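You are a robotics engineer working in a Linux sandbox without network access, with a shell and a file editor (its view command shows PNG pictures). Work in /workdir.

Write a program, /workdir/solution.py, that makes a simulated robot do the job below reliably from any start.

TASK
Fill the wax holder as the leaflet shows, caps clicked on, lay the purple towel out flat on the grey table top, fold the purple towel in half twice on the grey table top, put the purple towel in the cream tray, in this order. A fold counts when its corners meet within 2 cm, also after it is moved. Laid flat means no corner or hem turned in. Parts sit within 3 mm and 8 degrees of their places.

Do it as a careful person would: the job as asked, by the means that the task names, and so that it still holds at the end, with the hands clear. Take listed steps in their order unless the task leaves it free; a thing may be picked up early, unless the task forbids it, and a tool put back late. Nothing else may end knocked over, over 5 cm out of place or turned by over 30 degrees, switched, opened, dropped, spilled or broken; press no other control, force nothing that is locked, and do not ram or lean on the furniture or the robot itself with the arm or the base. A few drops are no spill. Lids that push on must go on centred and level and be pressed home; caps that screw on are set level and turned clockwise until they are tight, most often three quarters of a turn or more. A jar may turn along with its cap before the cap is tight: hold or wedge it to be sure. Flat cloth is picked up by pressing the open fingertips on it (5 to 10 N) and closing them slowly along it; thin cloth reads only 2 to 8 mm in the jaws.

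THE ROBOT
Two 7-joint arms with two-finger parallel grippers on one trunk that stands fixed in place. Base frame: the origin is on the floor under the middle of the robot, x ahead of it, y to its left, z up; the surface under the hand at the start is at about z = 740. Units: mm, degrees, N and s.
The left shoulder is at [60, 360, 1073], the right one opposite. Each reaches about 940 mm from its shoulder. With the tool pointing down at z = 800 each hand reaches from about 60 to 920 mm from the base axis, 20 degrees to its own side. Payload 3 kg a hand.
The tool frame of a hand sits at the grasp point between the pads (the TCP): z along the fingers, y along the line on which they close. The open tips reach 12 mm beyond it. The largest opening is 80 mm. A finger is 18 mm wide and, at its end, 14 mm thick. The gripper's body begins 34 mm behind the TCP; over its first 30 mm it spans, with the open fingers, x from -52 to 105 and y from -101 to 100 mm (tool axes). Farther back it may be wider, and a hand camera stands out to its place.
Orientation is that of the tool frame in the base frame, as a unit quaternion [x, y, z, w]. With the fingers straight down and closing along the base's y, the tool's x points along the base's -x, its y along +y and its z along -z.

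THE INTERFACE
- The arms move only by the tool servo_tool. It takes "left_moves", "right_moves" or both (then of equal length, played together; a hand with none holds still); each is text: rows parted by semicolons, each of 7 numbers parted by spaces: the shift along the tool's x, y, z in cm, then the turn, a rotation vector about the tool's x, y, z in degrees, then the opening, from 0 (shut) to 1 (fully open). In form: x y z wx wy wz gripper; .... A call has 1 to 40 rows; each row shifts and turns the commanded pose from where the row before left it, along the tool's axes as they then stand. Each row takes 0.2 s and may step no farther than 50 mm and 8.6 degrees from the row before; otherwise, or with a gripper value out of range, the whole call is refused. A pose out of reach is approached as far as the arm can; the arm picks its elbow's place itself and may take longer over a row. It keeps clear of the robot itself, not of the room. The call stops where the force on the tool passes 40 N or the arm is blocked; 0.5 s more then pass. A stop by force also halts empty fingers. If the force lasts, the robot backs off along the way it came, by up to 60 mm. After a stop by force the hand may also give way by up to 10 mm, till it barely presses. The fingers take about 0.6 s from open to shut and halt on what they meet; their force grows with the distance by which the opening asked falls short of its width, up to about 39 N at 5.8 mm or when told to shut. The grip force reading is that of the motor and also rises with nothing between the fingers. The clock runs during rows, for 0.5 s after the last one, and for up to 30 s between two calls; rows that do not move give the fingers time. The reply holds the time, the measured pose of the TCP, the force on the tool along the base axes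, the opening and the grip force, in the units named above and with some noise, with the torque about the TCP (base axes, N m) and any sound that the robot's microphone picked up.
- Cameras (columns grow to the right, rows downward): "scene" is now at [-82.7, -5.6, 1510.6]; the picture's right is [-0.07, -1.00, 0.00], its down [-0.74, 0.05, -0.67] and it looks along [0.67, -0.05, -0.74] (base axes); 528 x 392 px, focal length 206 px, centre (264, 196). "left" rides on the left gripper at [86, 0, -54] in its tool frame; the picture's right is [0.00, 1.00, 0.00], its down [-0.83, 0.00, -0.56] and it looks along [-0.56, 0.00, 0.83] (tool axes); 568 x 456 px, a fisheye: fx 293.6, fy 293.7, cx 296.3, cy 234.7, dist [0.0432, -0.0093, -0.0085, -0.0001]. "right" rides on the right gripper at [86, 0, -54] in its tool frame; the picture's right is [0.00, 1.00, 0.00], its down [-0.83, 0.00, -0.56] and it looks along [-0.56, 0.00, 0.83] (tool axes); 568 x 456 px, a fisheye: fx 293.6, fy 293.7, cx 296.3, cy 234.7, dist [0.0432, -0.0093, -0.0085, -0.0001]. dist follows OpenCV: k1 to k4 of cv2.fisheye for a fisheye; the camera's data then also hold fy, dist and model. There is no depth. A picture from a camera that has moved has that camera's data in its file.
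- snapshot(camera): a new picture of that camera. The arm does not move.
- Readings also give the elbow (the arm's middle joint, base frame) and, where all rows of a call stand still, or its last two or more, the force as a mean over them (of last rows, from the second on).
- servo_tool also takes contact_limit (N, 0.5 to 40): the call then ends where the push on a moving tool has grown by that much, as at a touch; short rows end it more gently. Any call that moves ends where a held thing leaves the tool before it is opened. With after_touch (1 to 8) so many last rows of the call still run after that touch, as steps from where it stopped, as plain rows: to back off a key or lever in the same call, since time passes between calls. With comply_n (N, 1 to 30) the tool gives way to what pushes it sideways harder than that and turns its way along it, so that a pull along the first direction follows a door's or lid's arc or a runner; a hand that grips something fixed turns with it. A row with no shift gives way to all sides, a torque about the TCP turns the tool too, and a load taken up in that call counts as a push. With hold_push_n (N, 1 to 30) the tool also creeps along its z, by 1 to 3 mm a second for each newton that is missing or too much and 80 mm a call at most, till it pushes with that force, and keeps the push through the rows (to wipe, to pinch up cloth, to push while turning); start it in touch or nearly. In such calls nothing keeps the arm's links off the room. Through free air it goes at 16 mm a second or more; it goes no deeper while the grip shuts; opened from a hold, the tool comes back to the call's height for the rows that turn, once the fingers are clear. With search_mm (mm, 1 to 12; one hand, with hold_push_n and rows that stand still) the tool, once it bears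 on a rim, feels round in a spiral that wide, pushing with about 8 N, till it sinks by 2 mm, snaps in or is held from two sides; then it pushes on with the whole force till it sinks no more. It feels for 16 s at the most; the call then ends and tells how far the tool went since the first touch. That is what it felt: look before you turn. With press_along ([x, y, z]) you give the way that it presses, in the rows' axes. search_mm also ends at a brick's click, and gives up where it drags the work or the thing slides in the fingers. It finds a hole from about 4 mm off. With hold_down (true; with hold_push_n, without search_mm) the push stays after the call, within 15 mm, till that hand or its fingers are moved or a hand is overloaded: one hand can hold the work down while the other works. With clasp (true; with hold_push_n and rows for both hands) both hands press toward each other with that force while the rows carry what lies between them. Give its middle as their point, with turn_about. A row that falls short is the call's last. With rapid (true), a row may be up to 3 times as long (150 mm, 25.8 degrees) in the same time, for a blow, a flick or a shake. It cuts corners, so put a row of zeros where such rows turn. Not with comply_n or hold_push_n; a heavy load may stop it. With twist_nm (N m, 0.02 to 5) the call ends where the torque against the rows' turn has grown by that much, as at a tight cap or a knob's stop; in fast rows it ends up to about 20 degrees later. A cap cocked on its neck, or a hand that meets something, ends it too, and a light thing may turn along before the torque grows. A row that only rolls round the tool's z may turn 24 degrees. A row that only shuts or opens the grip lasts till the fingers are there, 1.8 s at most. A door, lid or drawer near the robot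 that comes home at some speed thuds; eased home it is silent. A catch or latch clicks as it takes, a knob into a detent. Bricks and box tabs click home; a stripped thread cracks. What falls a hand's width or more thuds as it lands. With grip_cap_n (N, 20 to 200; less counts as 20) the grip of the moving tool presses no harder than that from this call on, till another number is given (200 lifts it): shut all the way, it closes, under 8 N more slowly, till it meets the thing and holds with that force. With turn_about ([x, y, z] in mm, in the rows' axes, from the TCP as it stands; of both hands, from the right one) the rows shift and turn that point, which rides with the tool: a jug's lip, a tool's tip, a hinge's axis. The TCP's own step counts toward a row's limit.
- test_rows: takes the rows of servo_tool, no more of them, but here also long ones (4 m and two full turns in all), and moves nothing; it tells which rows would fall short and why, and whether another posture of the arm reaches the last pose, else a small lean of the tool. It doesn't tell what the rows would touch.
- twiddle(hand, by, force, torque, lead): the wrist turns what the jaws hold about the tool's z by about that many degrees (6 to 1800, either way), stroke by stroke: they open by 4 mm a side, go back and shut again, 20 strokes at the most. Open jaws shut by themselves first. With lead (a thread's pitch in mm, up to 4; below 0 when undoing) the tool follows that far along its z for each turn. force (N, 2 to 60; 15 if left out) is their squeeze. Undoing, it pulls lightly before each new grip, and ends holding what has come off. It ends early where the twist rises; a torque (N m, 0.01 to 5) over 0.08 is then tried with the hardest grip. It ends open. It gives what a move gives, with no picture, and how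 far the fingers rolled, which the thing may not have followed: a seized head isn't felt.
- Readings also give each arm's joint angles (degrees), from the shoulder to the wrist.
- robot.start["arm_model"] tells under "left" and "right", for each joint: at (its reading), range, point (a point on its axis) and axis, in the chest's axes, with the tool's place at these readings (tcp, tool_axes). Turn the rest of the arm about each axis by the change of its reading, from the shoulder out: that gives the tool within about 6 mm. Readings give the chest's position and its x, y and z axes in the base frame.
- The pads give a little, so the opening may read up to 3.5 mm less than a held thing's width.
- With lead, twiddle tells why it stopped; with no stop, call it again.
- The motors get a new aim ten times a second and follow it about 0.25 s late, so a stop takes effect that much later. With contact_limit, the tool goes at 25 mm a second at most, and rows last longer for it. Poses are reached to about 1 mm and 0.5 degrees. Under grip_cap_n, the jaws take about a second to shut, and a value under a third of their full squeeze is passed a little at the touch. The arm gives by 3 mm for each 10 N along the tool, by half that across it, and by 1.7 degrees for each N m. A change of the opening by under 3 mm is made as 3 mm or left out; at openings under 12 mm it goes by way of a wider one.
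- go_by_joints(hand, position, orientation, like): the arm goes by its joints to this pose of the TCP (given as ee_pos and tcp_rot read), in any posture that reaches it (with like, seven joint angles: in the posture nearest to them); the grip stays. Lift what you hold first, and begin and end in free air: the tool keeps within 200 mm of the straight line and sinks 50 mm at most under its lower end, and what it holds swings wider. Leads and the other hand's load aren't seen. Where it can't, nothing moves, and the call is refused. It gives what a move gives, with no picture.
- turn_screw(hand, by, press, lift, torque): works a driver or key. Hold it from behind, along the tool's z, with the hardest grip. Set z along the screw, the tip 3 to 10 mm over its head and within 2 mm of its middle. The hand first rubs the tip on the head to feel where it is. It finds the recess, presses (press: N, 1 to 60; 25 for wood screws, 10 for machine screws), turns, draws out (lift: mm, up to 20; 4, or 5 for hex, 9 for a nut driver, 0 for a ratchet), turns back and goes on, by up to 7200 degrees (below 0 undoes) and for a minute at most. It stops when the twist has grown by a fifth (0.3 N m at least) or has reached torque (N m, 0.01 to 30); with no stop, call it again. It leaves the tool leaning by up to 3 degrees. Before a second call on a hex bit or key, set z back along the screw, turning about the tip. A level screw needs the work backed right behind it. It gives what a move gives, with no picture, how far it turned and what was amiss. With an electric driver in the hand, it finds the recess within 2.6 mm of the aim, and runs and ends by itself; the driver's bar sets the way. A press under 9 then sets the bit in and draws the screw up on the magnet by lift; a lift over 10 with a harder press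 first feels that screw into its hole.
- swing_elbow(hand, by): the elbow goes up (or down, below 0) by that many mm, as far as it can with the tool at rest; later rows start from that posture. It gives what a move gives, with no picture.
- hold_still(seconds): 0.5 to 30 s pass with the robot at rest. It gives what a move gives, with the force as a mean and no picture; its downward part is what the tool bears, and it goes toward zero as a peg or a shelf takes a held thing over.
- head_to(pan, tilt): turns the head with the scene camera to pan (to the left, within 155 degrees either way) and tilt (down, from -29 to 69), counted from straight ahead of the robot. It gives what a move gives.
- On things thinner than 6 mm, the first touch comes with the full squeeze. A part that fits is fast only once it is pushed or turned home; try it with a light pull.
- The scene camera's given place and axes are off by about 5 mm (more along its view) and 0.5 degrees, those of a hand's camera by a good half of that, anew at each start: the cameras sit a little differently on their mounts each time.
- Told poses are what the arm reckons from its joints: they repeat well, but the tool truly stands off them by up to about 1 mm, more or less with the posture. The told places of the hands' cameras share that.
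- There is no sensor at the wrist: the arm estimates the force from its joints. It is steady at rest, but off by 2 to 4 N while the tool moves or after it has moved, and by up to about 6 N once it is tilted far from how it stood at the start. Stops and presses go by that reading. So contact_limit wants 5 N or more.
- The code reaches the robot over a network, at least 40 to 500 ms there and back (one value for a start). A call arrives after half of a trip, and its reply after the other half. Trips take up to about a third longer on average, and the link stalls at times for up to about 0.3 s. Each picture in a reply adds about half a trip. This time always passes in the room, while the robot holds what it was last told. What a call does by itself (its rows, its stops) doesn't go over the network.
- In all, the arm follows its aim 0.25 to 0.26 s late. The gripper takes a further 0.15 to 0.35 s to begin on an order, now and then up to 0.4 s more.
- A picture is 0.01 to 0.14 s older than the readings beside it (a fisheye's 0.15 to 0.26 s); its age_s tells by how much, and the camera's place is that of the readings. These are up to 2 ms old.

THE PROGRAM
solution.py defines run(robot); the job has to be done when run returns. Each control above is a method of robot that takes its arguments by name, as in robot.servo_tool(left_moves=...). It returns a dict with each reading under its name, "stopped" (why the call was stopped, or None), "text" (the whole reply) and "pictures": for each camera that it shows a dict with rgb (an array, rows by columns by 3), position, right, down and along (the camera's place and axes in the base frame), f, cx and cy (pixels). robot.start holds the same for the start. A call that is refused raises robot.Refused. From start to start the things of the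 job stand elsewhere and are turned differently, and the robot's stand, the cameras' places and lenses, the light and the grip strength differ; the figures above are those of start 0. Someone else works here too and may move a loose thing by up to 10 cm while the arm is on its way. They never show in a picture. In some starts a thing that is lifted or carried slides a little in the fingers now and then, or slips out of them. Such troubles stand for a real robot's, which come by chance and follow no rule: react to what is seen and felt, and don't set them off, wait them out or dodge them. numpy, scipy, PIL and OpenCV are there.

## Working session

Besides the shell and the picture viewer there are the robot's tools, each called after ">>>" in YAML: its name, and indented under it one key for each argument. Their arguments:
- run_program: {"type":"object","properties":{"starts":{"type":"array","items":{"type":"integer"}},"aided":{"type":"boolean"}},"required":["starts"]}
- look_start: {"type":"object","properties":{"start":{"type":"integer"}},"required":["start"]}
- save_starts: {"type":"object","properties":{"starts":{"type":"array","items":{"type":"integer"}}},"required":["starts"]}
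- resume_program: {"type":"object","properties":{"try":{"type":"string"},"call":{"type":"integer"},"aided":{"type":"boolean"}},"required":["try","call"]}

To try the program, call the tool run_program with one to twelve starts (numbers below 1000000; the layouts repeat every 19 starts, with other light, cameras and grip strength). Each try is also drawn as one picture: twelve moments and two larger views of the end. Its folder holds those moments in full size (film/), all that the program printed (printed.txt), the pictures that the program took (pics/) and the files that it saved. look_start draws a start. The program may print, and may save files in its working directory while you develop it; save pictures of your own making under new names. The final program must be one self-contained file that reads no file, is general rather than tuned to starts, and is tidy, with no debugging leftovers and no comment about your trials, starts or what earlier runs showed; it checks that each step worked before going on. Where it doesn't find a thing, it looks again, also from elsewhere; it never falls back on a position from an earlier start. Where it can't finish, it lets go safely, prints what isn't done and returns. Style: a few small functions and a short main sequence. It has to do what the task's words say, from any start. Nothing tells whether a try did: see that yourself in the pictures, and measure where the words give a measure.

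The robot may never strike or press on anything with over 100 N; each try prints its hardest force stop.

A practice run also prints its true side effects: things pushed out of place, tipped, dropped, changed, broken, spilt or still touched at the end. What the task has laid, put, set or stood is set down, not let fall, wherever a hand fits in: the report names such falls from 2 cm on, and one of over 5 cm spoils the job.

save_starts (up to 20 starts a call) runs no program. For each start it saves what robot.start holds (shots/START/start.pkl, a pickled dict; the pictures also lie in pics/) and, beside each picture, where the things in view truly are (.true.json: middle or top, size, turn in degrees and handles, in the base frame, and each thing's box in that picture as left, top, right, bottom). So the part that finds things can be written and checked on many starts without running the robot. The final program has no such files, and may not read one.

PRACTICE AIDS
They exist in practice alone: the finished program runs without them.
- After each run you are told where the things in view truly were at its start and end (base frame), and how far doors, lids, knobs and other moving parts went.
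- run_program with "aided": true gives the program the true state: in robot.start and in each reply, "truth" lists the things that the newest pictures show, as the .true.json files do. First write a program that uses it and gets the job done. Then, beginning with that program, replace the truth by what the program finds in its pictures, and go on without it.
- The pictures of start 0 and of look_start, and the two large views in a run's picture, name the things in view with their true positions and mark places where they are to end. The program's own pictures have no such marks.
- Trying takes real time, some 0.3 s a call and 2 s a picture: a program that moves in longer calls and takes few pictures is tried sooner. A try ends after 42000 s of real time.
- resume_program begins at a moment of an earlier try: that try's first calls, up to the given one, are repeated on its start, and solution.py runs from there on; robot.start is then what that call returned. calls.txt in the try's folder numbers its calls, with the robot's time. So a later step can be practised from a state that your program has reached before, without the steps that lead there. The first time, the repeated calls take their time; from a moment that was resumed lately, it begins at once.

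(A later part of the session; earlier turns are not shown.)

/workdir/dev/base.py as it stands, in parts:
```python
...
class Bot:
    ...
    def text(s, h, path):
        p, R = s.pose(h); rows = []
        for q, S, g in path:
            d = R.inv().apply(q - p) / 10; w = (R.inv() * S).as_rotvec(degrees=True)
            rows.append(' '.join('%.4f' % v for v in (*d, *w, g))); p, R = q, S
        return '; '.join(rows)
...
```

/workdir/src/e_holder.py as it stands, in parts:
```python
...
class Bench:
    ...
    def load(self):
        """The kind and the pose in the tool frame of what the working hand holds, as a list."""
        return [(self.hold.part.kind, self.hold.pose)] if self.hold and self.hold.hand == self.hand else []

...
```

View /workdir/runs/101_start311/film.png

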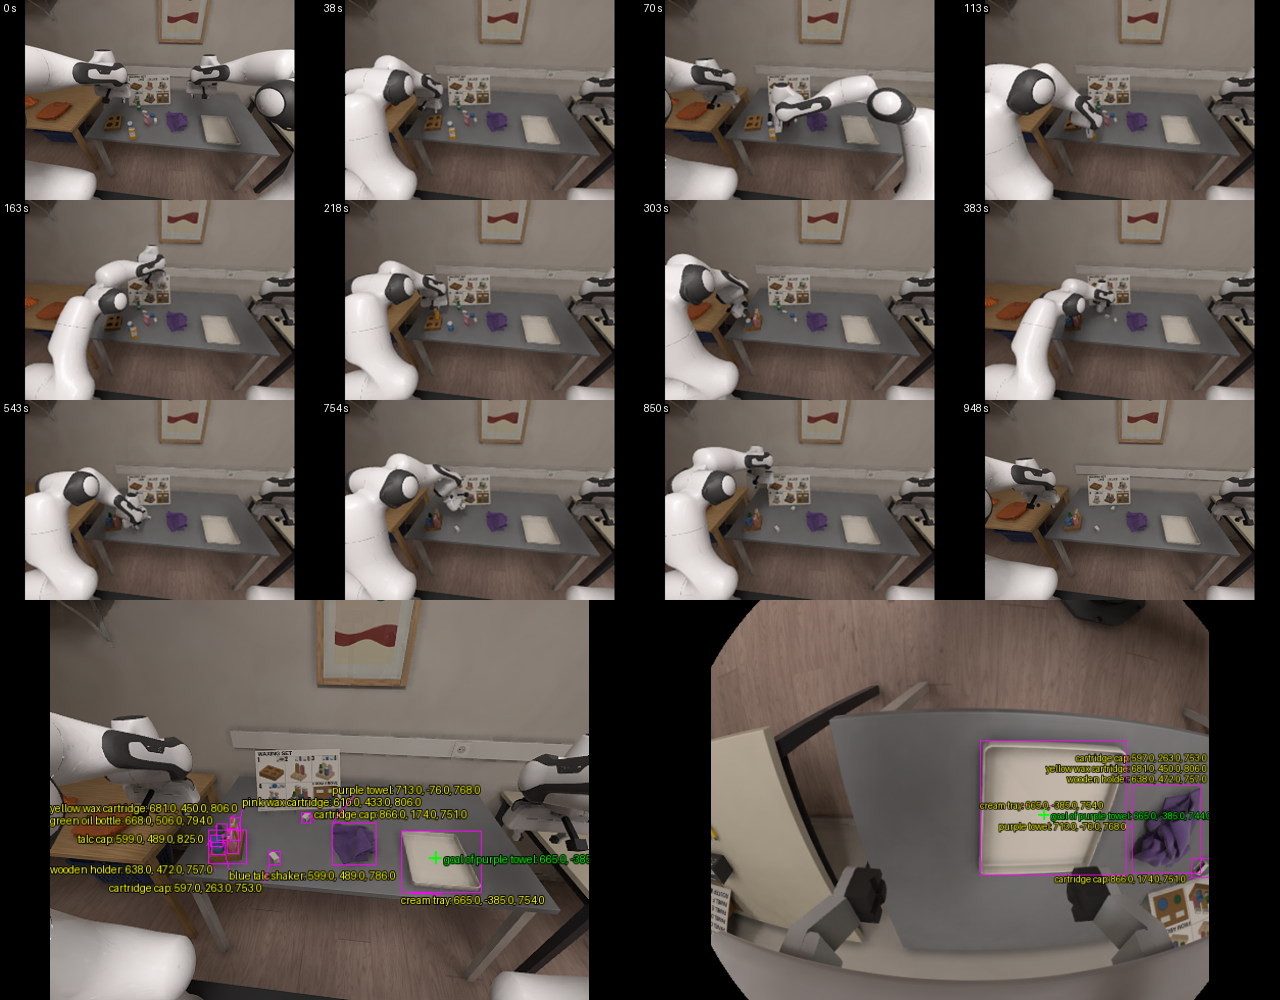

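View /workdir/runs/101_start316/film.png

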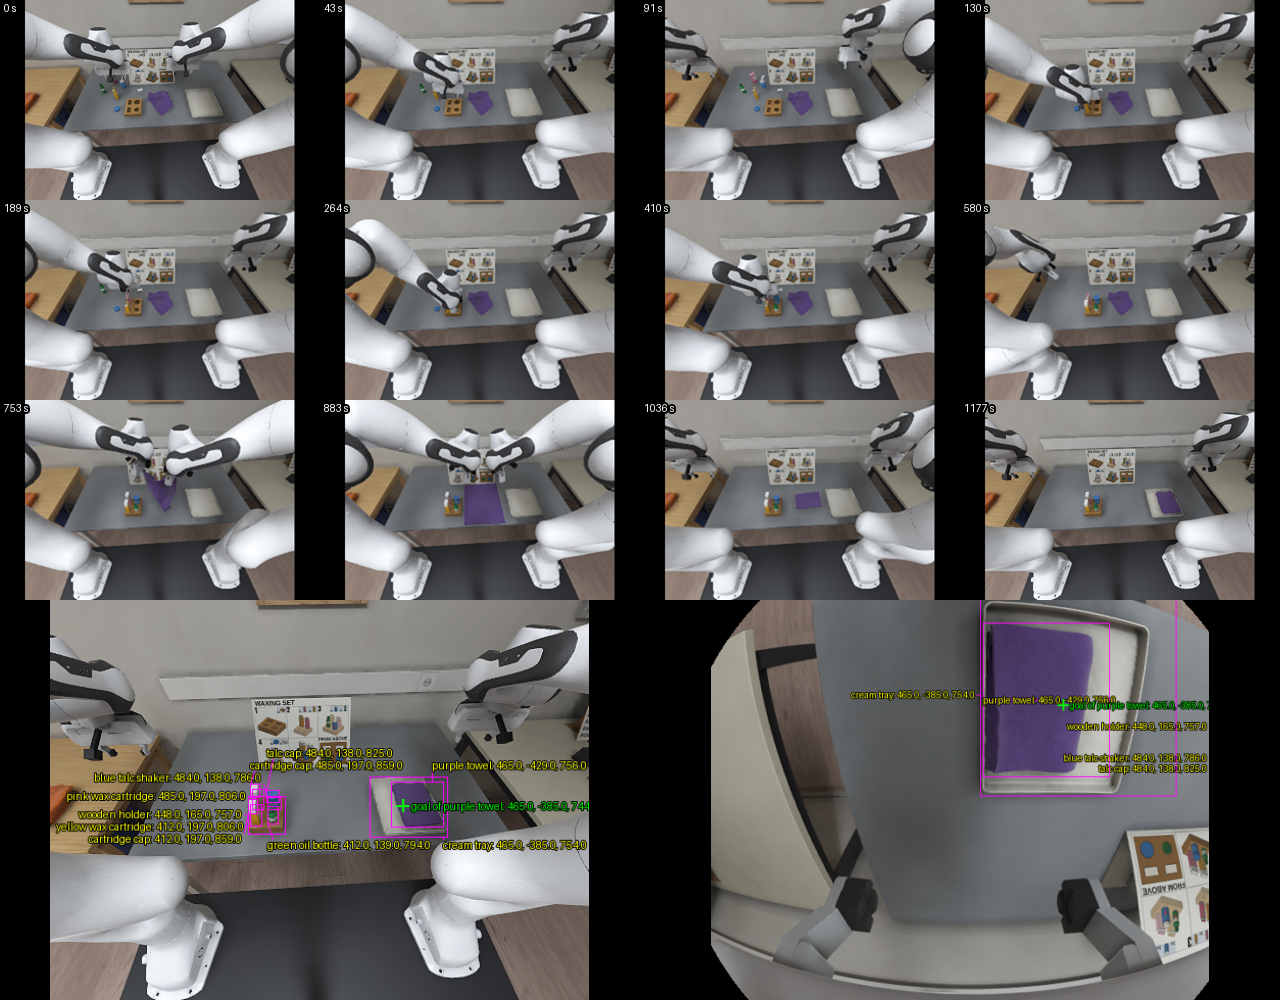

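```bash
cd /workdir && cat src/d_plan.py src/e_holder.py
```

```text
# ---------------------------------------------------------------- planning

# An unfit grip serves only to bring a part to a better place on the table.
Grip = namedtuple("Grip", "cost tool width unfit")


def corners_of(boxes):
    return np.array([corner for low, high in boxes for corner in product(*zip(low, high))])


def gap(boxes, points):
    """The least distance from the boxes to the points."""
    points = points[(points ** 2).sum(1) < 260 ** 2]
    outside = np.maximum(boxes[:, None, 0] - points, points - boxes[:, None, 1]).clip(0)
    return np.sqrt((outside ** 2).sum(-1).min(initial=1e4))


def ranked(options):
    return sorted((option for option in options if np.isfinite(option[0])), key=lambda option: option[0])


def strain(hand, tool):
    """How awkward a pose of the tool is for the arm; infinite where it is out of reach."""
    wrist, out = wrist_of(hand, tool), unit(at(tool.pos - SHOULDER[hand], 0))
    roll = lean_and_yaw(hand, tool.pos, tool.rot)[1] - heading(out) + 45 * SIDE[hand]
    cramped = max(0, 255 - np.linalg.norm(wrist[:2]))
    if wrist @ out < 170 or not LEAST_REACH < np.linalg.norm(wrist) < 716 or abs(roll) > 158:
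        return np.inf
    stretched = max(0, np.linalg.norm(wrist) - 680)
    return stretched + cramped ** 2 / 40 + max(0, abs(roll) + cramped - 120) / 2 + abs(roll) / 50


@lru_cache
def ways_to_hold(kind):
    """Grips in a part's own frame, from its top and, for a cap, from its open end too."""
    found = []
    for side, height, tilt in product((0,) if kind.round else (0, 90), kind.grips, range(-180, 180, 5)):
        if abs(tilt) <= 65 or kind.hollow and abs(tilt) >= 120:
            outline = [solid for solid in kind.solids if solid.foot < height - 8][-1].outline
            width = np.ptp(outline[:, int(side == 0)])
            tool = Pose((height if abs(tilt) < 90 else kind.height - height) * UP, facing(side, tilt))
            skin = tool.inv().apply(kind.skin)
            if gap(BODY, skin) > 2.5 and gap(fingers(width + 2), skin) > 0.3:
                found.append(Grip(abs(wrap(tilt, 180)) + 1.5 * (height - kind.grips[0]), tool, width, side > 0))
    return found


class Space:
    """The room that a hand has among obstacles, which are given as points."""

    def __init__(self, hand, obstacles):
        self.hand, self.obstacles, self.nearest = hand, obstacles, cKDTree(obstacles)

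    def cost(self, tool, opening):
        """The cost of a pose of the hand; infinite where it can't be there."""
        cost = strain(self.hand, tool)
        if np.isinf(cost) or tool.apply(corners_of(fingers(opening)))[:, 2].min() < TABLE + 1:
            return np.inf
        room = min(tool.apply(corners_of(BODY))[:, 2].min() - TABLE,
                   gap(np.concatenate([BODY, fingers(opening)]), tool.inv().apply(self.obstacles)),
                   self.nearest.query(SHOULDER[self.hand] + wrist_of(self.hand, tool))[0] - WRIST_RADIUS)
        return np.inf if room < 3 else cost + 60 * np.exp(-room / 8)

    def grips(self, kind, pose):
        """For each way to hold a part, the easiest pose of the tool that takes it where it is."""
        turned = [pose * standing(0, 0, spin, 0) for spin in kind.spins]
        if kind.round and lying(pose):
            turned = [one for one in turned if abs(one.rot.apply([0, 1, 0])[2]) < 0.05]
        for grip in ways_to_hold(kind):
            options = []
            for tool in (one * grip.tool for one in turned):
                if tool.tilt() < 119 or abs(tool.rot.apply([0, 1, 0])[2]) > 0.05:
                    continue
                lift = max(0, TABLE + 2.5 - tool.apply(corners_of(fingers(grip.width)))[:, 2].min(),
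                           TABLE + 5 - tool.apply(corners_of(BODY))[:, 2].min())
                if lift < (5 if pose.tilt() < 45 else 9):
                    cost = grip.cost + self.cost(tool.raised(lift), grip.width + 14) + 2 * lift
                    options.append(grip._replace(cost=cost, tool=tool.raised(lift)))
            yield from ranked(options)[:1]

    def seatings(self, kind, held, width, seat):
        """Poses of the tool that put a held part on its seat, the easiest first."""
        tools = [seat * standing(0, 0, spin, 0) * held.inv() for spin in kind.spins]
        return ranked((self.cost(tool, width + 8), tool) for tool in tools if tool.tilt() > 110)

    def set_downs(self, kind, held, width, spots):
        """Poses of the tool that stand a held part on the table, or lay it down if it is held upside down."""
        laid = held.tilt() < 90
        rest = kind.rests[int(laid)]
        turns = [rest.rot * about("z", spin) * held.rot.inv() for spin in kind.spins]
        level = min(turns, key=lambda rot: 3 * abs(rot.apply([0, 1, 0])[2]) + rot.apply(UP)[2])
        if abs(level.apply([0, 1, 0])[2]) > 0.15:
            return []
        tilt = np.degrees(np.arctan2(-level.apply([1, 0, 0])[2], -level.apply(UP)[2]))
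        depth, _, height = np.ptp((facing(0, tilt) * held.rot).apply(kind.skin), axis=0)
        settles = 0.6 * heading([height, depth]) * (height < 30)  # from this lean a low cap settles level by itself
        options = []
        for spot, yaw, lean in product(spots, range(0, 360, 45), {0, settles / 2, settles}):
            tool = Pose(0 * UP, facing(yaw, tilt - lean * np.sign(tilt)))
            points = (tool * held).apply(kind.skin)
            tool = Pose(at(spot - points.mean(0)[:2], TABLE - points[:, 2].min()), tool.rot)
            from_other_end = Pose(at(2 * spot - tool.pos[:2], tool.pos[2]), about("z", 180) * tool.rot)
            regrip = 150 + min(200, self.cost(from_other_end, width + 20)) if laid else 0
            options.append((self.cost(tool, width + 20) + lean + abs(tilt) / 2 + regrip, tool))
        return ranked(options)

    def eased(self, tool):
        """The pose shifted toward or away from the shoulder, to where the arm turns the hand freely."""
        out = (tool.pos - SHOULDER[self.hand]) * [1, 1, 0]
        reach = np.linalg.norm(out)
        return Pose(tool.pos + out * (np.clip(reach, 400, 620) / reach - 1), tool.rot)

    def route(self, start, end, load=None):
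        """Ways from one pose to another: up, across above all parts and clear of the obstacles, and down.

        The load is given as points in the tool frame; it is allowed to hang lower than it was gripped.
        """
        boxes = np.array([*BODY, *fingers(80)] + ([] if load is None else [[load.min(0), load.max(0)]]))
        stops = [start, self.eased(start), self.eased(end), end]
        poses = path(self.hand, Way(*start), [Way(*stop) for stop in stops], 25, 12)
        hang = min(pose.rot.apply(corners_of(boxes))[:, 2].min() for pose in poses) - 25 * (load is not None)
        lowest = max(ABOVE_PARTS - hang, start.pos[2], end.pos[2])
        for height in np.arange(lowest, max(lowest + 1, 1250), 15):
            frames = (Pose(at(pose.pos, height), pose.rot) for pose in poses)
            if all(gap(boxes, frame.inv().apply(self.obstacles)) > 10 for frame in frames):
                break
        return [Way(at(stop.pos, height), stop.rot) for stop in stops] + [Way(*end)]


# ---------------------------------------------------------------- the table

# Where the hands look over the table from: x, y, yaw and tilt.
STATIONS = [(540, 330, 0, -15), (720, 380, 0, -10), (680, 200, -90, -15), (700, 300, -170, -20),
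            (560, 520, -90, -15), (500, 120, -30, -15), (640, -20, -30, -10), (800, 150, -20, 0)]
PARKED = {hand: np.array([480, 520 * side, HIGH]) for hand, side in SIDE.items()}
Hold = namedtuple("Hold", "hand part pose width unfit first_seen")


class Part:
    def __init__(self, kind, seat):
        self.kind, self.seat = kind, standing(seat[0], seat[1], 0, seat[2])
        self.pose, self.placed, self.snapped, self.tried = None, False, not kind.hollow, []


class Bench:
    """What is known of the things on the table, and the one hand that works among them at a time."""

    def __init__(self, rig):
        self.rig, self.hand = rig, "right"
        self.parts = [Part(*step) for step in STEPS]
        self.corner = self.holder = self.leaflet = self.tray = self.hold = self.towel = self.place = None
        self.cloth, self.views = np.zeros((0, 3)), []

    def tool(self):
        return self.rig.tool(self.hand)

    def load(self):
        """The kind and the pose in the tool frame of what the working hand holds, as a list."""
        return [(self.hold.part.kind, self.hold.pose)] if self.hold and self.hold.hand == self.hand else []

    def things(self, without=()):
        found = [(HOLDER, self.holder), (LEAFLET, self.leaflet), (TRAY, self.tray)]
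        for part in self.parts:
            pose = self.holder * part.seat if part.placed else part.pose
            found.append((part.kind, None if part in without else pose))
        return [(kind, pose) for kind, pose in found if pose is not None and kind not in without]

    def in_view(self, without=()):
        """The things that may hide something in a picture, the held part too."""
        return self.things(without) + [(kind, self.tool() * pose) for kind, pose in self.load()]

    def space(self, without=(), hand=None):
        points = [pose.apply(kind.skin) for kind, pose in self.things(without)]
        return Space(hand or self.hand, np.concatenate([self.cloth, *points]))

    def filled_holder(self):
        return Kind("holder", HOLDER.solids + [solid.shifted(part.seat.pos) for part in self.parts if part.placed
                                               for solid in part.kind.solids])

    def base_of(self, part):
        """The part that a cap goes on."""
        return next((other for other in self.parts[:self.parts.index(part)]
                     if np.allclose(other.seat.pos[:2], part.seat.pos[:2])), None)

    def route_to(self, end, opening=None):
        ways = self.space().route(self.tool(), end, *[pose.apply(kind.skin) for kind, pose in self.load()])
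        return [ways[0], ways[1]._replace(opening=opening), *ways[2:]]

    def move(self, ways, **limits):
        arrived = self.rig.move({self.hand: ways}, **limits)
        if self.load() and self.rig.width(self.hand) < 5:
            self.hold = None
            self.rig.wait(3)
            raise Surprise("the part slipped out")
        return arrived

    def follow(self, ways, **limits):
        if not self.move(ways, **limits):
            raise Surprise("the hand did not arrive")

    def rise(self):
        self.move([Way(self.tool().pos + 30 * UP)], step=8)
        self.move([Way(at(self.tool().pos, max(self.tool().pos[2], ABOVE_PARTS + 25)))])

    def park(self, hand):
        """Take a hand to its side, keeping low on the way so as to pass under the other arm."""
        self.hand = hand
        ways = self.route_to(Pose(at(PARKED[hand], ABOVE_PARTS + 25), facing()))
        self.move([*ways[:-1], Way(PARKED[hand])])
        if not self.load():
            self.rig.unwind(hand)

    def use(self, hand):
        """Give the table to one hand; the other waits at its side."""
        if np.linalg.norm(self.rig.pos(OTHER[hand]) - PARKED[OTHER[hand]]) > 30:
            self.park(OTHER[hand])
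        self.hand = hand
        if self.rig.wound(hand) and not self.load():
            self.park(hand)

    def look_from(self, tool):
        """A picture from a pose, or from above it where there is no room."""
        self.move(self.route_to(tool, None if self.load() else 80)[:None if self.space().cost(tool, 80) < 25 else -1])
        return self.rig.look(self.hand)

    def views_from(self, stations, height=HIGH):
        return [self.look_from(Pose(at(place, height), facing(yaw, tilt))) for *place, yaw, tilt in stations]


def calibrated(views, holder, things=(), slack=ON_TABLE):
    """Learn how a camera sits on its hand from its views of the holder; return the holder's pose."""
    for _ in range(3):
        holder, score, _ = fit(views, HOLDER, holder, things, slack, calibrate=True)
    if score > 0.5:
        return holder
    views[0].mount[:] = 0


def calibrate_right(bench):
    for height in (950, 1000, HIGH):
        bench.use("right")
        out = (bench.holder.pos - SHOULDER["right"]) * [1, 1, 0]
        short = max(150, np.linalg.norm(out) - 700)
        x, y, _ = bench.holder.pos - short * unit(out)
        tilt = heading([height - 720, short + 86]) - 48
        views = bench.views_from([(x, y, heading(out) + turn, tilt) for turn in (-55, 0, 55)], height)
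        if calibrated(views, bench.holder, bench.things([HOLDER]), np.zeros(6)):
            return
        survey(bench)
    raise Failed("the right hand's camera does not show the holder")


def find_tray(bench):
    """Find the tray by its light floor and its rim."""
    bench.use("right")
    x, views = max(bench.corner[0] + 230, 440), []
    for y in (-380, -260, -500):
        views += bench.views_from([(x, y, 0, -25), (x - 40, y + 50, 90, -25)])
        light = evidence(views, "white", 4) * (room_on_table(bench.corner, bench.things([TRAY])) > 24)
        outline = largest_patch(light > 0.35 * ndimage.uniform_filter(light, 25).max(), GRID)
        middle, sides, yaw = cv2.minAreaRect(outline.astype(np.float32))
        found = fit(views, TRAY, standing(*middle, wrap(yaw + 90 * (sides[0] < sides[1]), 180)))
        if np.allclose(sorted(sides), [215, 260], atol=40) and found.score > 0.25:
            bench.tray = found.pose
            return
    raise Failed("the tray can't be found")


def holder_views(bench, height):
    x, y = max(bench.holder.pos[0], 420), bench.holder.pos[1]
    bench.use("left")
    return bench.views_from([(x, y, -120, -10), (x, y, -10, -10)], height)


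def survey(bench, thorough=False, calibrate=False):
    """Find the holder and all things round it afresh, from more places if one of them is missing."""
    bench.use("left")
    for stations in (STATIONS[:4], STATIONS, STATIONS[3:])[thorough:]:
        views = bench.views_from(stations) + (holder_views(bench, 980) if thorough else [])
        missing = find_fixtures(bench, views)
        if calibrate and not missing:
            bench.holder = calibrated(views + holder_views(bench, ABOVE_PARTS + 15), bench.holder)
        missing = missing or ("holder" if bench.holder is None else find_parts(bench, views))
        if not missing:
            return
    raise Failed("the %s can't be found" % missing)


def find_fixtures(bench, views):
    """Find the table's edge, the towel, the leaflet and the holder; name what is missing."""
    if bench.corner is None:
        bench.corner = table_corner(views)
    bench.cloth = np.concatenate([
        np.insert(GRID[::3, ::3][evidence(views, "purple", height)[::3, ::3] > 0.6], 2, TABLE + height, axis=1)
        for height in LEVELS[:4]])
    leaflet = search(views, LEAFLET, bench.corner, count=5)
    holder = search(views, bench.filled_holder(), bench.corner, last_seen=bench.holder)
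    if leaflet.score > 0.25:
        bench.leaflet = leaflet.pose
    if holder.score > 0.35:
< truncated lines 303-308 >
...me one that is missing."""
    loose = [part for part in bench.parts if not part.placed and not (bench.hold and bench.hold.part is part)]
    for part in loose:
        part.pose = None
    for part in sorted(loose[::-1], key=lambda part: -part.kind.height):
        for kind, least in [(part.kind, 0.55 if part.kind.hollow else 0.4)] + [(CAP.rim, 0.62)] * (part.kind is CAP):
            found = search(views, kind, bench.corner, bench.things())
            if found.score > least:
                part.pose = found.pose
                break
    if loose and loose[0].pose is None and not bench.hold:
        loose[0].placed = on_its_seat(bench, loose[0], views)
    return next((part.kind.name for part in loose if part.pose is None and not part.placed), None)


def on_its_seat(bench, part, views):
    """Whether the views show the part where it belongs."""
    seat, kind = bench.holder * part.seat, part.kind.in_shade
    found = fit(views, kind, seat, bench.things([part]), slack=[1, 1, 2, 1, 1, 1])
    off = (seat.inv() * found.pose).apply(kind.middle) - kind.middle
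    return found.score > 0.3 and np.linalg.norm(off) < 4


# ---------------------------------------------------------------- the holder

def free_spots(bench, part, hand):
    """A few roomy places on the table within easy reach of the left hand and of the given one."""
    room = room_on_table(bench.corner, bench.things([part]))
    room = np.minimum(room, cKDTree(np.r_[bench.cloth[:, :2], [[0, 0]]]).query(GRID)[0])
    awkward = sum(abs(np.linalg.norm(GRID - SHOULDER[one][:2], axis=2) - 560).clip(130) for one in ("left", hand))
    worth = room.clip(max=120) + room / 100 - awkward / 3
    peaks = np.argwhere((worth == ndimage.maximum_filter(worth, 15)) & (room > 45))
    return [GRID[tuple(peak)] for peak in sorted(peaks, key=lambda peak: -worth[tuple(peak)])[:3]]


def best_hand(bench, part):
    """The hand that reaches a part's seat most easily, and at what cost."""
    options = []
    for hand, extra in (("left", 0), ("right", 45)):
        space, seat = bench.space([part, bench.base_of(part)], hand), bench.holder * part.seat
        for grip in ways_to_hold(part.kind):
            if not grip.unfit and grip.cost + extra < min(options, default=[150])[0]:
                seatings = space.seatings(part.kind, grip.tool.inv(), grip.width, seat)
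                options += [(grip.cost + cost + extra, hand) for cost, _ in seatings[:1]]
    return min(options, default=(np.inf, "left"))


def placings(bench, part, held, width, unfit, spots, detour):
    """Where the tool can leave a held part: on its seat or, dearer, on the table for a better grip."""
    seats = [] if unfit else bench.space([part, bench.base_of(part)]).seatings(
        part.kind, held, width, bench.holder * part.seat)
    tables = bench.space([part]).set_downs(part.kind, held, width, spots)
    return [(cost, tool, True) for cost, tool in seats[:3]] + [(cost + detour, tool, False) for cost, tool in tables[:2]]


def choose_grip(bench, part):
    """The easiest grip with which an arm can also go on to put the part down; one that was tried counts for less."""
    least, seater = best_hand(bench, part)
    if np.isinf(least):
        raise Failed("the place of the %s can't be reached" % part.kind.name)
    spots = free_spots(bench, part, seater)[:1 if part.pose.tilt() < 45 else 3]
    for hand in sorted(SIDE, key=lambda hand: hand != seater):
        grips, plans = ranked(bench.space([part], hand).grips(part.kind, part.pose)), []
        if grips:
            bench.use(hand)
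        for grip in grips:
            options = placings(bench, part, grip.tool.inv() * part.pose, grip.width, grip.unfit, spots, least + 110)
            repeats = sum(grip.tool.near(old, 25, 18) for old in part.tried)
            plans += [(grip.cost + cost + 80 * repeats, grip, tool) for cost, tool, _ in options if repeats < 3]
        for _, grip, tool in ranked(plans)[:40]:
            load = (grip.tool.inv() * part.pose).apply(part.kind.skin)
            if bench.rig.can(hand, bench.route_to(grip.tool) + bench.space([part]).route(grip.tool, tool, load)):
                part.tried.append(grip.tool)
                return grip
    shove(bench, part)
    raise Surprise("the %s had to be moved" % part.kind.name)


def touch(bench, tool):
    """Lower the shut fingertips on what stands below a pose."""
    bench.follow(bench.route_to(tool.raised(30), 0))
    bench.move([Way(*tool.raised(-4))], step=3, contact_limit=6)


def shoves(bench, part):
    """Ways to slide a low part under the fingertips to where it can be gripped, the best first."""
    points, options = part.pose.apply(part.kind.skin), []
    top = at(part.pose.apply(part.kind.solids[0].corners.mean(0)), points[:, 2].max() + 12)
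    room, axis = room_on_table(bench.corner, bench.things([part])), heading(part.pose.rot.apply(UP))
    for hand, turn, by in product(SIDE, range(0, 360, 180 if part.kind.round else 45), (40, 100, 160)):
        space, shifts = bench.space([part], hand), np.linspace(0, about("z", axis + turn).apply([by, 0, 0]), by // 30 + 1)
        if top[2] < TABLE + 60 and room_at(room, points + shifts[1:, None]).min() > 0:
            for cost, rot in ranked((max(space.cost(Pose(top + shift, rot), 0) for shift in shifts), rot)
                                    for rot in map(facing, axis + np.arange(0, 360, 22.5)))[:1]:
                grips = space.grips(part.kind, Pose(part.pose.pos + shifts[-1], part.pose.rot))
                cost += min([grip.cost for grip in grips] + [500]) - 2 * room_at(room, top + shifts)[-1].clip(max=110)
                options.append((cost, hand, Pose(top, rot), shifts[-1]))
    return ranked(options)


def shove(bench, part):
    for _, hand, tool, shift in shoves(bench, part)[:1]:
        bench.use(hand)
        touch(bench, tool)
        bench.move([Way(bench.tool().pos + shift)], step=8, hold_push_n=5)
        return bench.rise()
    raise Failed("the %s can't be reached" % part.kind.name)


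def find_open_end(bench, part):
    """Tell from close by which way round a fallen cap lies: its open end shows a rim and is darker inside."""
    options = []
    for pose in (part.pose, part.pose * Pose(2 * part.kind.middle, UPSIDE_DOWN)):
        mouth, score = -pose.rot.apply(UP), 0.25
        if mouth[2] > -0.5:
            eye = at(pose.pos + 110 * mouth, TABLE + 75)
            tools = [Pose(eye + about("z", yaw).apply([86, 0, 0]), facing(yaw, -20 * mouth[2]))
                     for yaw in heading(-mouth) + np.array([0, -45, 45])]
            hand, tool = min(product(SIDE, tools), key=lambda one: strain(*one) + 20 * (one[0] != bench.hand))
            bench.use(hand)
            view = bench.look_from(tool)
            score = fit([view], part.kind.rim, pose, bench.things([part]), slack=[1, 1, 0, 0, 0, 1], reaches=(4, 2)).score
            score += 0.1 * np.log(view.level / (1 + sample(view.soft, view.project([pose.pos])).max()))
        options.append((-score, pose))
    part.pose = ranked(options)[0][1]


def held_pose(view, kind, pose):
    """A gripped part's pose in the tool frame, as the hand's camera sees it."""
    found = fit([view], kind.in_shade, view.tool * pose, slack=[0.5, 0.5, 0.5, 0, 0, 0], reaches=(6, 3, 2))
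    return view.tool.inv() * found.pose


def slide_of(view, kind, pose):
    """How far a gripped part has slid from a pose, down or along the fingers, in the tool frame."""
    start = view.tool * pose
    fits = [fit([view], kind.in_shade, frame * nudge([0, 0, by, 0, 0, 0]) * frame.inv() * start,
                slack=[0.1, 0.1, 1, 0, 0, 0], frame=frame, reaches=(4, 2))
            for frame in (Pose(start.pos, DOWN), view.tool) for by in range(0, 31, 3)]
    best = max(fits, key=lambda found: found.score)
    slide = view.tool.rot.inv().apply(best.pose.pos - start.pos)
    return slide * (best.score > fits[0].score + 0.1 or np.linalg.norm(fits[0].pose.pos - best.pose.pos) < 2)


def pick_up(bench, part):
    grip = choose_grip(bench, part)
    rig, hand, kind = bench.rig, bench.hand, part.kind
    top = part.pose.apply(kind.skin)[:, 2].max()
    bench.follow(bench.route_to(grip.tool.raised(top + 30 - grip.tool.pos[2]), grip.width + 14))
    found = fit([rig.look(hand)], CAP.rim if kind is CAP and part.pose.tilt() > 135 else kind, part.pose,
                bench.things([part]), slack=[5, 5, 0, 0, 0, 5 * (lying(part.pose) or not kind.round)])
    if found.score < 0.3 or np.linalg.norm(found.pose.pos - part.pose.pos) > 8:
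        raise Surprise("the %s is not where it was" % kind.name)
    aim = found.pose * part.pose.inv() * grip.tool
    bench.follow([Way(at(aim.pos, rig.pos(hand)[2]), aim.rot), Way(aim.pos)], contact_limit=8)
    rig.stay([hand], 0)
    if abs(rig.width(hand) - grip.width) > 4:
        rig.stay([hand], grip.width + 14)
        raise Surprise("the %s is not in the jaws" % kind.name)
    view = rig.look(hand)
    off = aim.inv() * view.tool
    held = (aim * nudge(np.r_[off.pos, off.rot.as_rotvec(degrees=True)] * [1, 0, 1, 0, 1, 0])).inv() * found.pose
    bench.hold = Hold(hand, part, held, grip.width, grip.unfit, held_pose(view, kind, held))
    part.pose = None


def note_sliding(bench, view):
    hold = bench.hold
    slide = slide_of(view, hold.part.kind, hold.first_seen)
    if np.linalg.norm(slide) > 2:
        shift = Pose(slide, Rotation.identity())
        bench.hold = hold._replace(pose=shift * hold.pose, first_seen=shift * hold.first_seen)


def let_go(bench, room):
    bench.rig.stay([bench.hand], bench.hold.width + room)
    bench.hold = None
    bench.rise()


def set_on_table(bench, tool):
    bench.follow(bench.route_to(tool.raised(25)))
    bench.move([Way(*tool.raised(-5))], step=3, contact_limit=6)
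    let_go(bench, 20)


def seen_seat(bench, part, view):
    """Where the part is to go, from a close view of the holder and, for a cap, of the part below it."""
    found = fit([view], HOLDER, bench.holder, bench.in_view([HOLDER]), slack=[5, 5, 0, 0, 0, 3])
    if found.seen > 15:
        if found.score < 0.4 or np.linalg.norm(found.pose.pos - bench.holder.pos) > 10:
            raise Surprise("the holder is not where it was")
        bench.holder = found.pose
    base = bench.base_of(part)
    if not base:
        return bench.holder * part.seat
    below = fit([view], base.kind, bench.holder * base.seat, bench.in_view([base]),
                slack=[0.3, 0.3, 0, 0, 0, 0.5], reaches=(4, 2))
    return below.pose * base.seat.inv() * part.seat


def aim_at(seat, hold, tool):
    """The pose of the tool, turned as little as may be, that puts the held part on the seat."""
    spin = heading((seat.inv() * tool * hold.pose).rot.apply([1, 0, 0]))
    return seat * standing(0, 0, spin if hold.part.kind.round else spin - wrap(spin, 180), 0) * hold.pose.inv()


def lower_in(bench, part, tool):
    """Lower the held part onto its seat, trying a little aside where it meets a rim."""
    rig, base = bench.rig, bench.base_of(part)
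    rim = (base.seat.pos[2] + base.kind.height if base else HOLDER.height) - part.seat.pos[2]
    for aside in ((0, 0), (0, 0), (1.6, 0), (-1.6, 0), (0, 1.6), (0, -1.6), (3.2, 0), (-3.2, 0)):
        bench.follow([Way(*tool.raised(rim + 6))], step=15)
        tool = aim_at(seen_seat(bench, part, rig.look(bench.hand)), bench.hold, tool)
        aim = Pose(tool.pos + about("z", heading(tool.rot.apply([1, 0, 0]))).apply([*aside, 0]), tool.rot)
        bench.follow([Way(*aim.raised(rim + 4))])
        bench.move([Way(*aim.raised(-2))], step=3, contact_limit=9)
        if bench.tool().pos[2] < tool.pos[2] + (rim - 4 if base else 8):
            return
        bench.move([Way(at(bench.tool().pos, tool.pos[2] + rim + 35))], step=10)
        note_sliding(bench, rig.look(bench.hand))
        tool = aim_at(bench.holder * part.seat, bench.hold, tool)
    bench.hold = bench.hold._replace(unfit=True)
    raise Surprise("the %s does not go in" % part.kind.name)


def press(bench, force):
    """Press straight down; tell whether a cap snapped home."""
    snapped = bench.rig.heard("snap")
    bench.rig.stay([bench.hand], rows=8, hold_push_n=force, press_along=bench.tool().rot.inv().apply(-UP).tolist())
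    return snapped or bench.rig.heard("snap")


def put_down(bench):
    """Put the held part on its seat or, where this grip does not allow that, on the table."""
    hand, part, held, width, unfit, _ = bench.hold
    bench.use(hand)
    least, seater = best_hand(bench, part)
    options = ranked(placings(bench, part, held, width, unfit, free_spots(bench, part, seater), min(least, 150) + 110))
    tool, seated = next(((tool, seated) for _, tool, seated in options if bench.rig.can(hand, bench.route_to(tool))),
                        (None, False))
    if tool is None:
        raise Failed("there is no place for the %s" % part.kind.name)
    bench.follow(bench.route_to(tool)[:-1])
    view = bench.rig.look(hand)
    note_sliding(bench, view)
    if not seated:
        set_on_table(bench, (tool * held * bench.hold.pose.inv()))
        return survey(bench)
    lower_in(bench, part, aim_at(seen_seat(bench, part, view), bench.hold, tool))
    part.snapped = part.snapped or press(bench, 26)
    let_go(bench, 8)
    part.placed = (not part.snapped or on_its_seat(bench, part, [bench.rig.look(hand)])
                   or on_its_seat(bench, part, holder_views(bench, 950)))
    if not part.placed:
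        raise Surprise("the %s does not sit right" % part.kind.name)


def press_cap_home(bench, part):
    """Press a cap that was not heard to snap with the shut fingertips, and feel whether it is home."""
    bench.use(best_hand(bench, part)[1])
    tips, proud = Pose((part.kind.height + 12) * UP, facing()), np.inf
    for _, tool in bench.space([part, bench.base_of(part)]).seatings(part.kind, tips.inv(), 0, bench.holder * part.seat)[:1]:
        touch(bench, tool)
        press(bench, 30)
        proud = bench.tool().pos[2] - tool.pos[2]
        bench.rise()
    part.placed = part.snapped = abs(proud) < 2.5
    if not part.placed:
        raise Surprise("the %s does not sit right" % part.kind.name)


def fill_holder(bench):
    for part in bench.parts:
        lost = False
        for attempt in range(12):
            try:
                if lost:
                    lost = survey(bench, thorough=True)
                if not part.placed:
                    if not bench.hold:
                        if part.kind.hollow and (attempt or lying(part.pose)):
                            find_open_end(bench, part)
                        pick_up(bench, part)
                    put_down(bench)
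                if part.placed and not part.snapped:
                    press_cap_home(bench, part)
            except Surprise as surprise:
                print("looking again:", surprise)
                lost = True
            if part.placed and part.snapped:
                break
        else:
            raise Failed("the %s is not in its place" % part.kind.name)
```

```bash
cd /workdir && ls runs/101_start311 runs/101_start311/pics | head -20; tail -60 runs/101_start311/calls.txt | cut -c1-200; ls runs/101_start311/pics/*.png | tail -30; cat dev/hook.py dev/run1.py
```

```text
runs/101_start311:
calls.txt
film
film.png
pics
printed.txt
solution.py

runs/101_start311/pics:
000_left.json
000_left.png
000_right.json
000_right.png
000_scene.json
000_scene.png
006_left.json
006_left.png
010_left.json
010_left.png
014_left.json
379 807.7 s servo_tool
380 809.0 s hold_still
381 809.2 s snapshot
382 815.5 s servo_tool
383 816.8 s hold_still
384 817.0 s snapshot
385 818.3 s test_rows
386 824.0 s servo_tool
387 825.3 s hold_still
388 825.6 s snapshot
389 828.1 s servo_tool
390 830.0 s servo_tool
391 831.2 s hold_still
392 831.5 s snapshot
393 832.0 s test_rows
394 836.4 s servo_tool
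395 840.2 s hold_still
396 845.2 s servo_tool
397 846.4 s hold_still
398 846.7 s snapshot
399 849.6 s servo_tool
400 850.8 s hold_still
401 851.2 s snapshot
402 855.9 s servo_tool
403 857.1 s hold_still
404 857.4 s snapshot
405 861.7 s servo_tool
406 863.0 s hold_still
407 863.2 s snapshot
408 867.5 s servo_tool
409 868.7 s hold_still
410 868.9 s snapshot
411 873.0 s servo_tool
412 874.3 s hold_still
413 874.5 s snapshot
414 877.4 s servo_tool
415 878.6 s hold_still
416 878.9 s snapshot
417 882.9 s servo_tool
418 884.1 s hold_still
419 884.4 s snapshot
420 889.1 s servo_tool
421 891.1 s go_by_joints
422 896.5 s servo_tool
423 897.8 s hold_still
424 898.0 s snapshot
425 902.9 s servo_tool
426 904.2 s hold_still
427 904.4 s snapshot
428 923.5 s servo_tool
429 924.7 s hold_still
430 925.0 s snapshot
431 933.9 s servo_tool
432 935.5 s servo_tool
433 936.8 s hold_still
434 937.1 s snapshot
435 943.6 s servo_tool
436 945.5 s go_by_joints
437 947.2 s servo_tool
438 948.2 s go_by_joints
runs/101_start311/pics/375_left.png
runs/101_start311/pics/378_left.png
runs/101_start311/pics/381_left.png
runs/101_start311/pics/384_left.png
runs/101_start311/pics/387_left.png
runs/101_start311/pics/391_left.png
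runs/101_start311/pics/394_left.png
runs/101_start311/pics/398_left.png
runs/101_start311/pics/402_left.png
runs/101_start311/pics/408_left.png
runs/101_start311/pics/416_left.png
runs/101_start311/pics/419_left.png
runs/101_start311/pics/422_left.png
runs/101_start311/pics/425_left.png
runs/101_start311/pics/430_left.png
runs/101_start311/pics/433_left.png
runs/101_start311/pics/437_left.png
runs/101_start311/pics/441_left.png
runs/101_start311/pics/447_left.png
runs/101_start311/pics/451_left.png
runs/101_start311/pics/454_left.png
runs/101_start311/pics/457_left.png
runs/101_start311/pics/460_left.png
runs/101_start311/pics/463_left.png
runs/101_start311/pics/466_left.png
runs/101_start311/pics/469_left.png
runs/101_start311/pics/475_left.png
runs/101_start311/pics/478_left.png
runs/101_start311/pics/481_left.png
runs/101_start311/pics/485_left.png


# ================================================================ dev hooks
import os, time, pickle
VERB = False
def run_no(): return int(os.getcwd().split('/')[-1].split('_')[0])
def start_no(): return int(os.getcwd().split('start')[-1].split('_')[0])
def r1(v): return str(np.round(np.asarray(v, float), 1).tolist()).replace(' ', '')
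TRUTH = {}
class Spy:
    def __init__(s, robot): s.r = robot; s.start = robot.start; s.Refused = robot.Refused; s.n = 0; s.k = 0; s.note(robot.start); s.log = open('log.txt', 'w')
    def note(s, r):
        seen = {}; s.truth = r.get('truth') or []
        for t in r.get('truth', []) or []: seen.setdefault(t['name'], []).append(t)
        TRUTH.update(seen); s.seen = seen
    def __getattr__(s, name):
        f = getattr(s.r, name)
        def call(**kw):
            r = f(**kw); s.n += 1
            if name == 'snapshot': s.note(r)
            known = ('time', 'left_', 'right_', 'chest', 'head pan', 'left joints', 'right joints', 'stops so far')
            e = [l for l in r['text'].split('\n') if not l.startswith(known)]
            line = '%d %s %s' % (s.n, name, {k: v for k, v in kw.items() if not k.endswith('moves')})
            for h in ('left', 'right'):
                if h + '_moves' in kw and h + '_ee_pos' in r:
                    line += ' | %s n%d %s F%s w%s/%s j%s' % (h[0], kw[h + '_moves'].count(';') + 1, r1(r[h + '_ee_pos']), r1(r[h + '_contact_force']), r[h + '_grip_width'], r[h + '_gripper_force'], str(np.round(r[h + '_joint angles']).astype(int).tolist()).replace(' ', ''))
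            line += ' t%s %s' % (r.get('time'), e if name != 'snapshot' else '')
            s.log.write(line + '\n'); s.log.flush()
            if VERB: print(line)
            return r
        return call
def say(rig, *a):
    print(*a); rig.robot.log.write('   # ' + ' '.join(map(str, a)) + '\n')
def trace(name, show=lambda a, r: '', loud=False):
    f = globals()[name]
    def g(*a, **k):
        t0 = time.time()
        try: r = f(*a, **k)
        except Exception as e: LOG('%s RAISED %r' % (name, e)); raise
        LOG('%s %.1fs %s' % (name, time.time() - t0, show(a, r)))
        if loud: print(' ', name, show(a, r))
        return r
    globals()[name] = g
SPY = []
def LOG(s): SPY[0].log.write('   # ' + s + '\n'); SPY[0].log.flush()
def ps(p): return 'None' if p is None else '%s y%.0f t%.0f' % (r1(p.pos), heading(p.rot.apply([1, 0, 0])), p.tilt())
_fit = fit
def fit(views, kind, pose, *a, **k):
    r = _fit(views, kind, pose, *a, **k)
    if (len(views) == 1 and k.get('frame') is None) or k.get('calibrate'): LOG('fit %s -> %s d%s sc %.2f n%d' % (kind.name, ps(r.pose), r1(r.pose.pos - pose.pos), r.score, r.seen))
    return r
trace('search', lambda a, r: '%s %s sc %.2f' % (a[1].name, ps(r.pose), r.score))
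trace('choose_grip', lambda a, r: '%s c%.0f %s side %d' % (a[1].kind.name, r.cost, ps(r.tool), r.unfit))
trace('pick_up'); trace('put_down'); trace('lower_in'); trace('on_its_seat', lambda a, r: r); trace('best_hand', lambda a, r: r); trace('press_cap_home'); trace('press', lambda a, r: r)
_ns = note_sliding
def note_sliding(bench, view):
    h = bench.hold; _ns(bench, view)
    if bench.hold is not h: d = bench.hold.pose.pos - h.pose.pos; print('SLID', h.part.kind.name, r1(d), r1((bench.hold.pose.rot * h.pose.rot.inv()).as_rotvec(degrees=True))); LOG('SLID')
_look = Rig.look
def look(self, hand):
    v = _look(self, hand); SPY[0].k = getattr(SPY[0], 'k', 0) + 1
    pickle.dump((hand, v.lens, SPY[0].truth, v.tool.pos, v.tool.rot.as_quat(), self.width(hand), self.mount[hand].copy()), open('d%03d.pkl' % SPY[0].k, 'wb')); LOG('look d%03d' % SPY[0].k)
    return v
Rig.look = look

trace('slide_of', lambda a, r: r1(r))
trace('calibrated', lambda a, r: r1(a[0][0].mount))
```

```bash
cd /workdir && cat > dev/sheet.py <<'EOF'
import sys, glob, json
from PIL import Image, ImageDraw
d=sys.argv[1]; a,b=int(sys.argv[2]),int(sys.argv[3]); W=int(sys.argv[4]) if len(sys.argv)>4 else 284
fs=[f for f in sorted(glob.glob('/workdir/runs/%s/pics/*.png'%d), key=lambda f:int(f.split('/')[-1].split('_')[0])) if a<=int(f.split('/')[-1].split('_')[0])<=b]
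H=W*456//568; n=max(1,1704//W)
S=Image.new('RGB',(W*min(n,len(fs)),H*((len(fs)+n-1)//n)))
for i,f in enumerate(fs):
    im=Image.open(f).convert('RGB').resize((W,H)); j=json.load(open(f[:-4]+'.json'))
    ImageDraw.Draw(im).text((2,2),f.split('/')[-1][:-4]+' '+str([round(v) for v in j['position']]),fill=(255,255,0))
    S.paste(im,(W*(i%n),H*(i//n)))
S.save('/workdir/dev/a.png'); print(len(fs))
EOF
python3 dev/sheet.py 101_start311 228 440 243
```

```text
56
```

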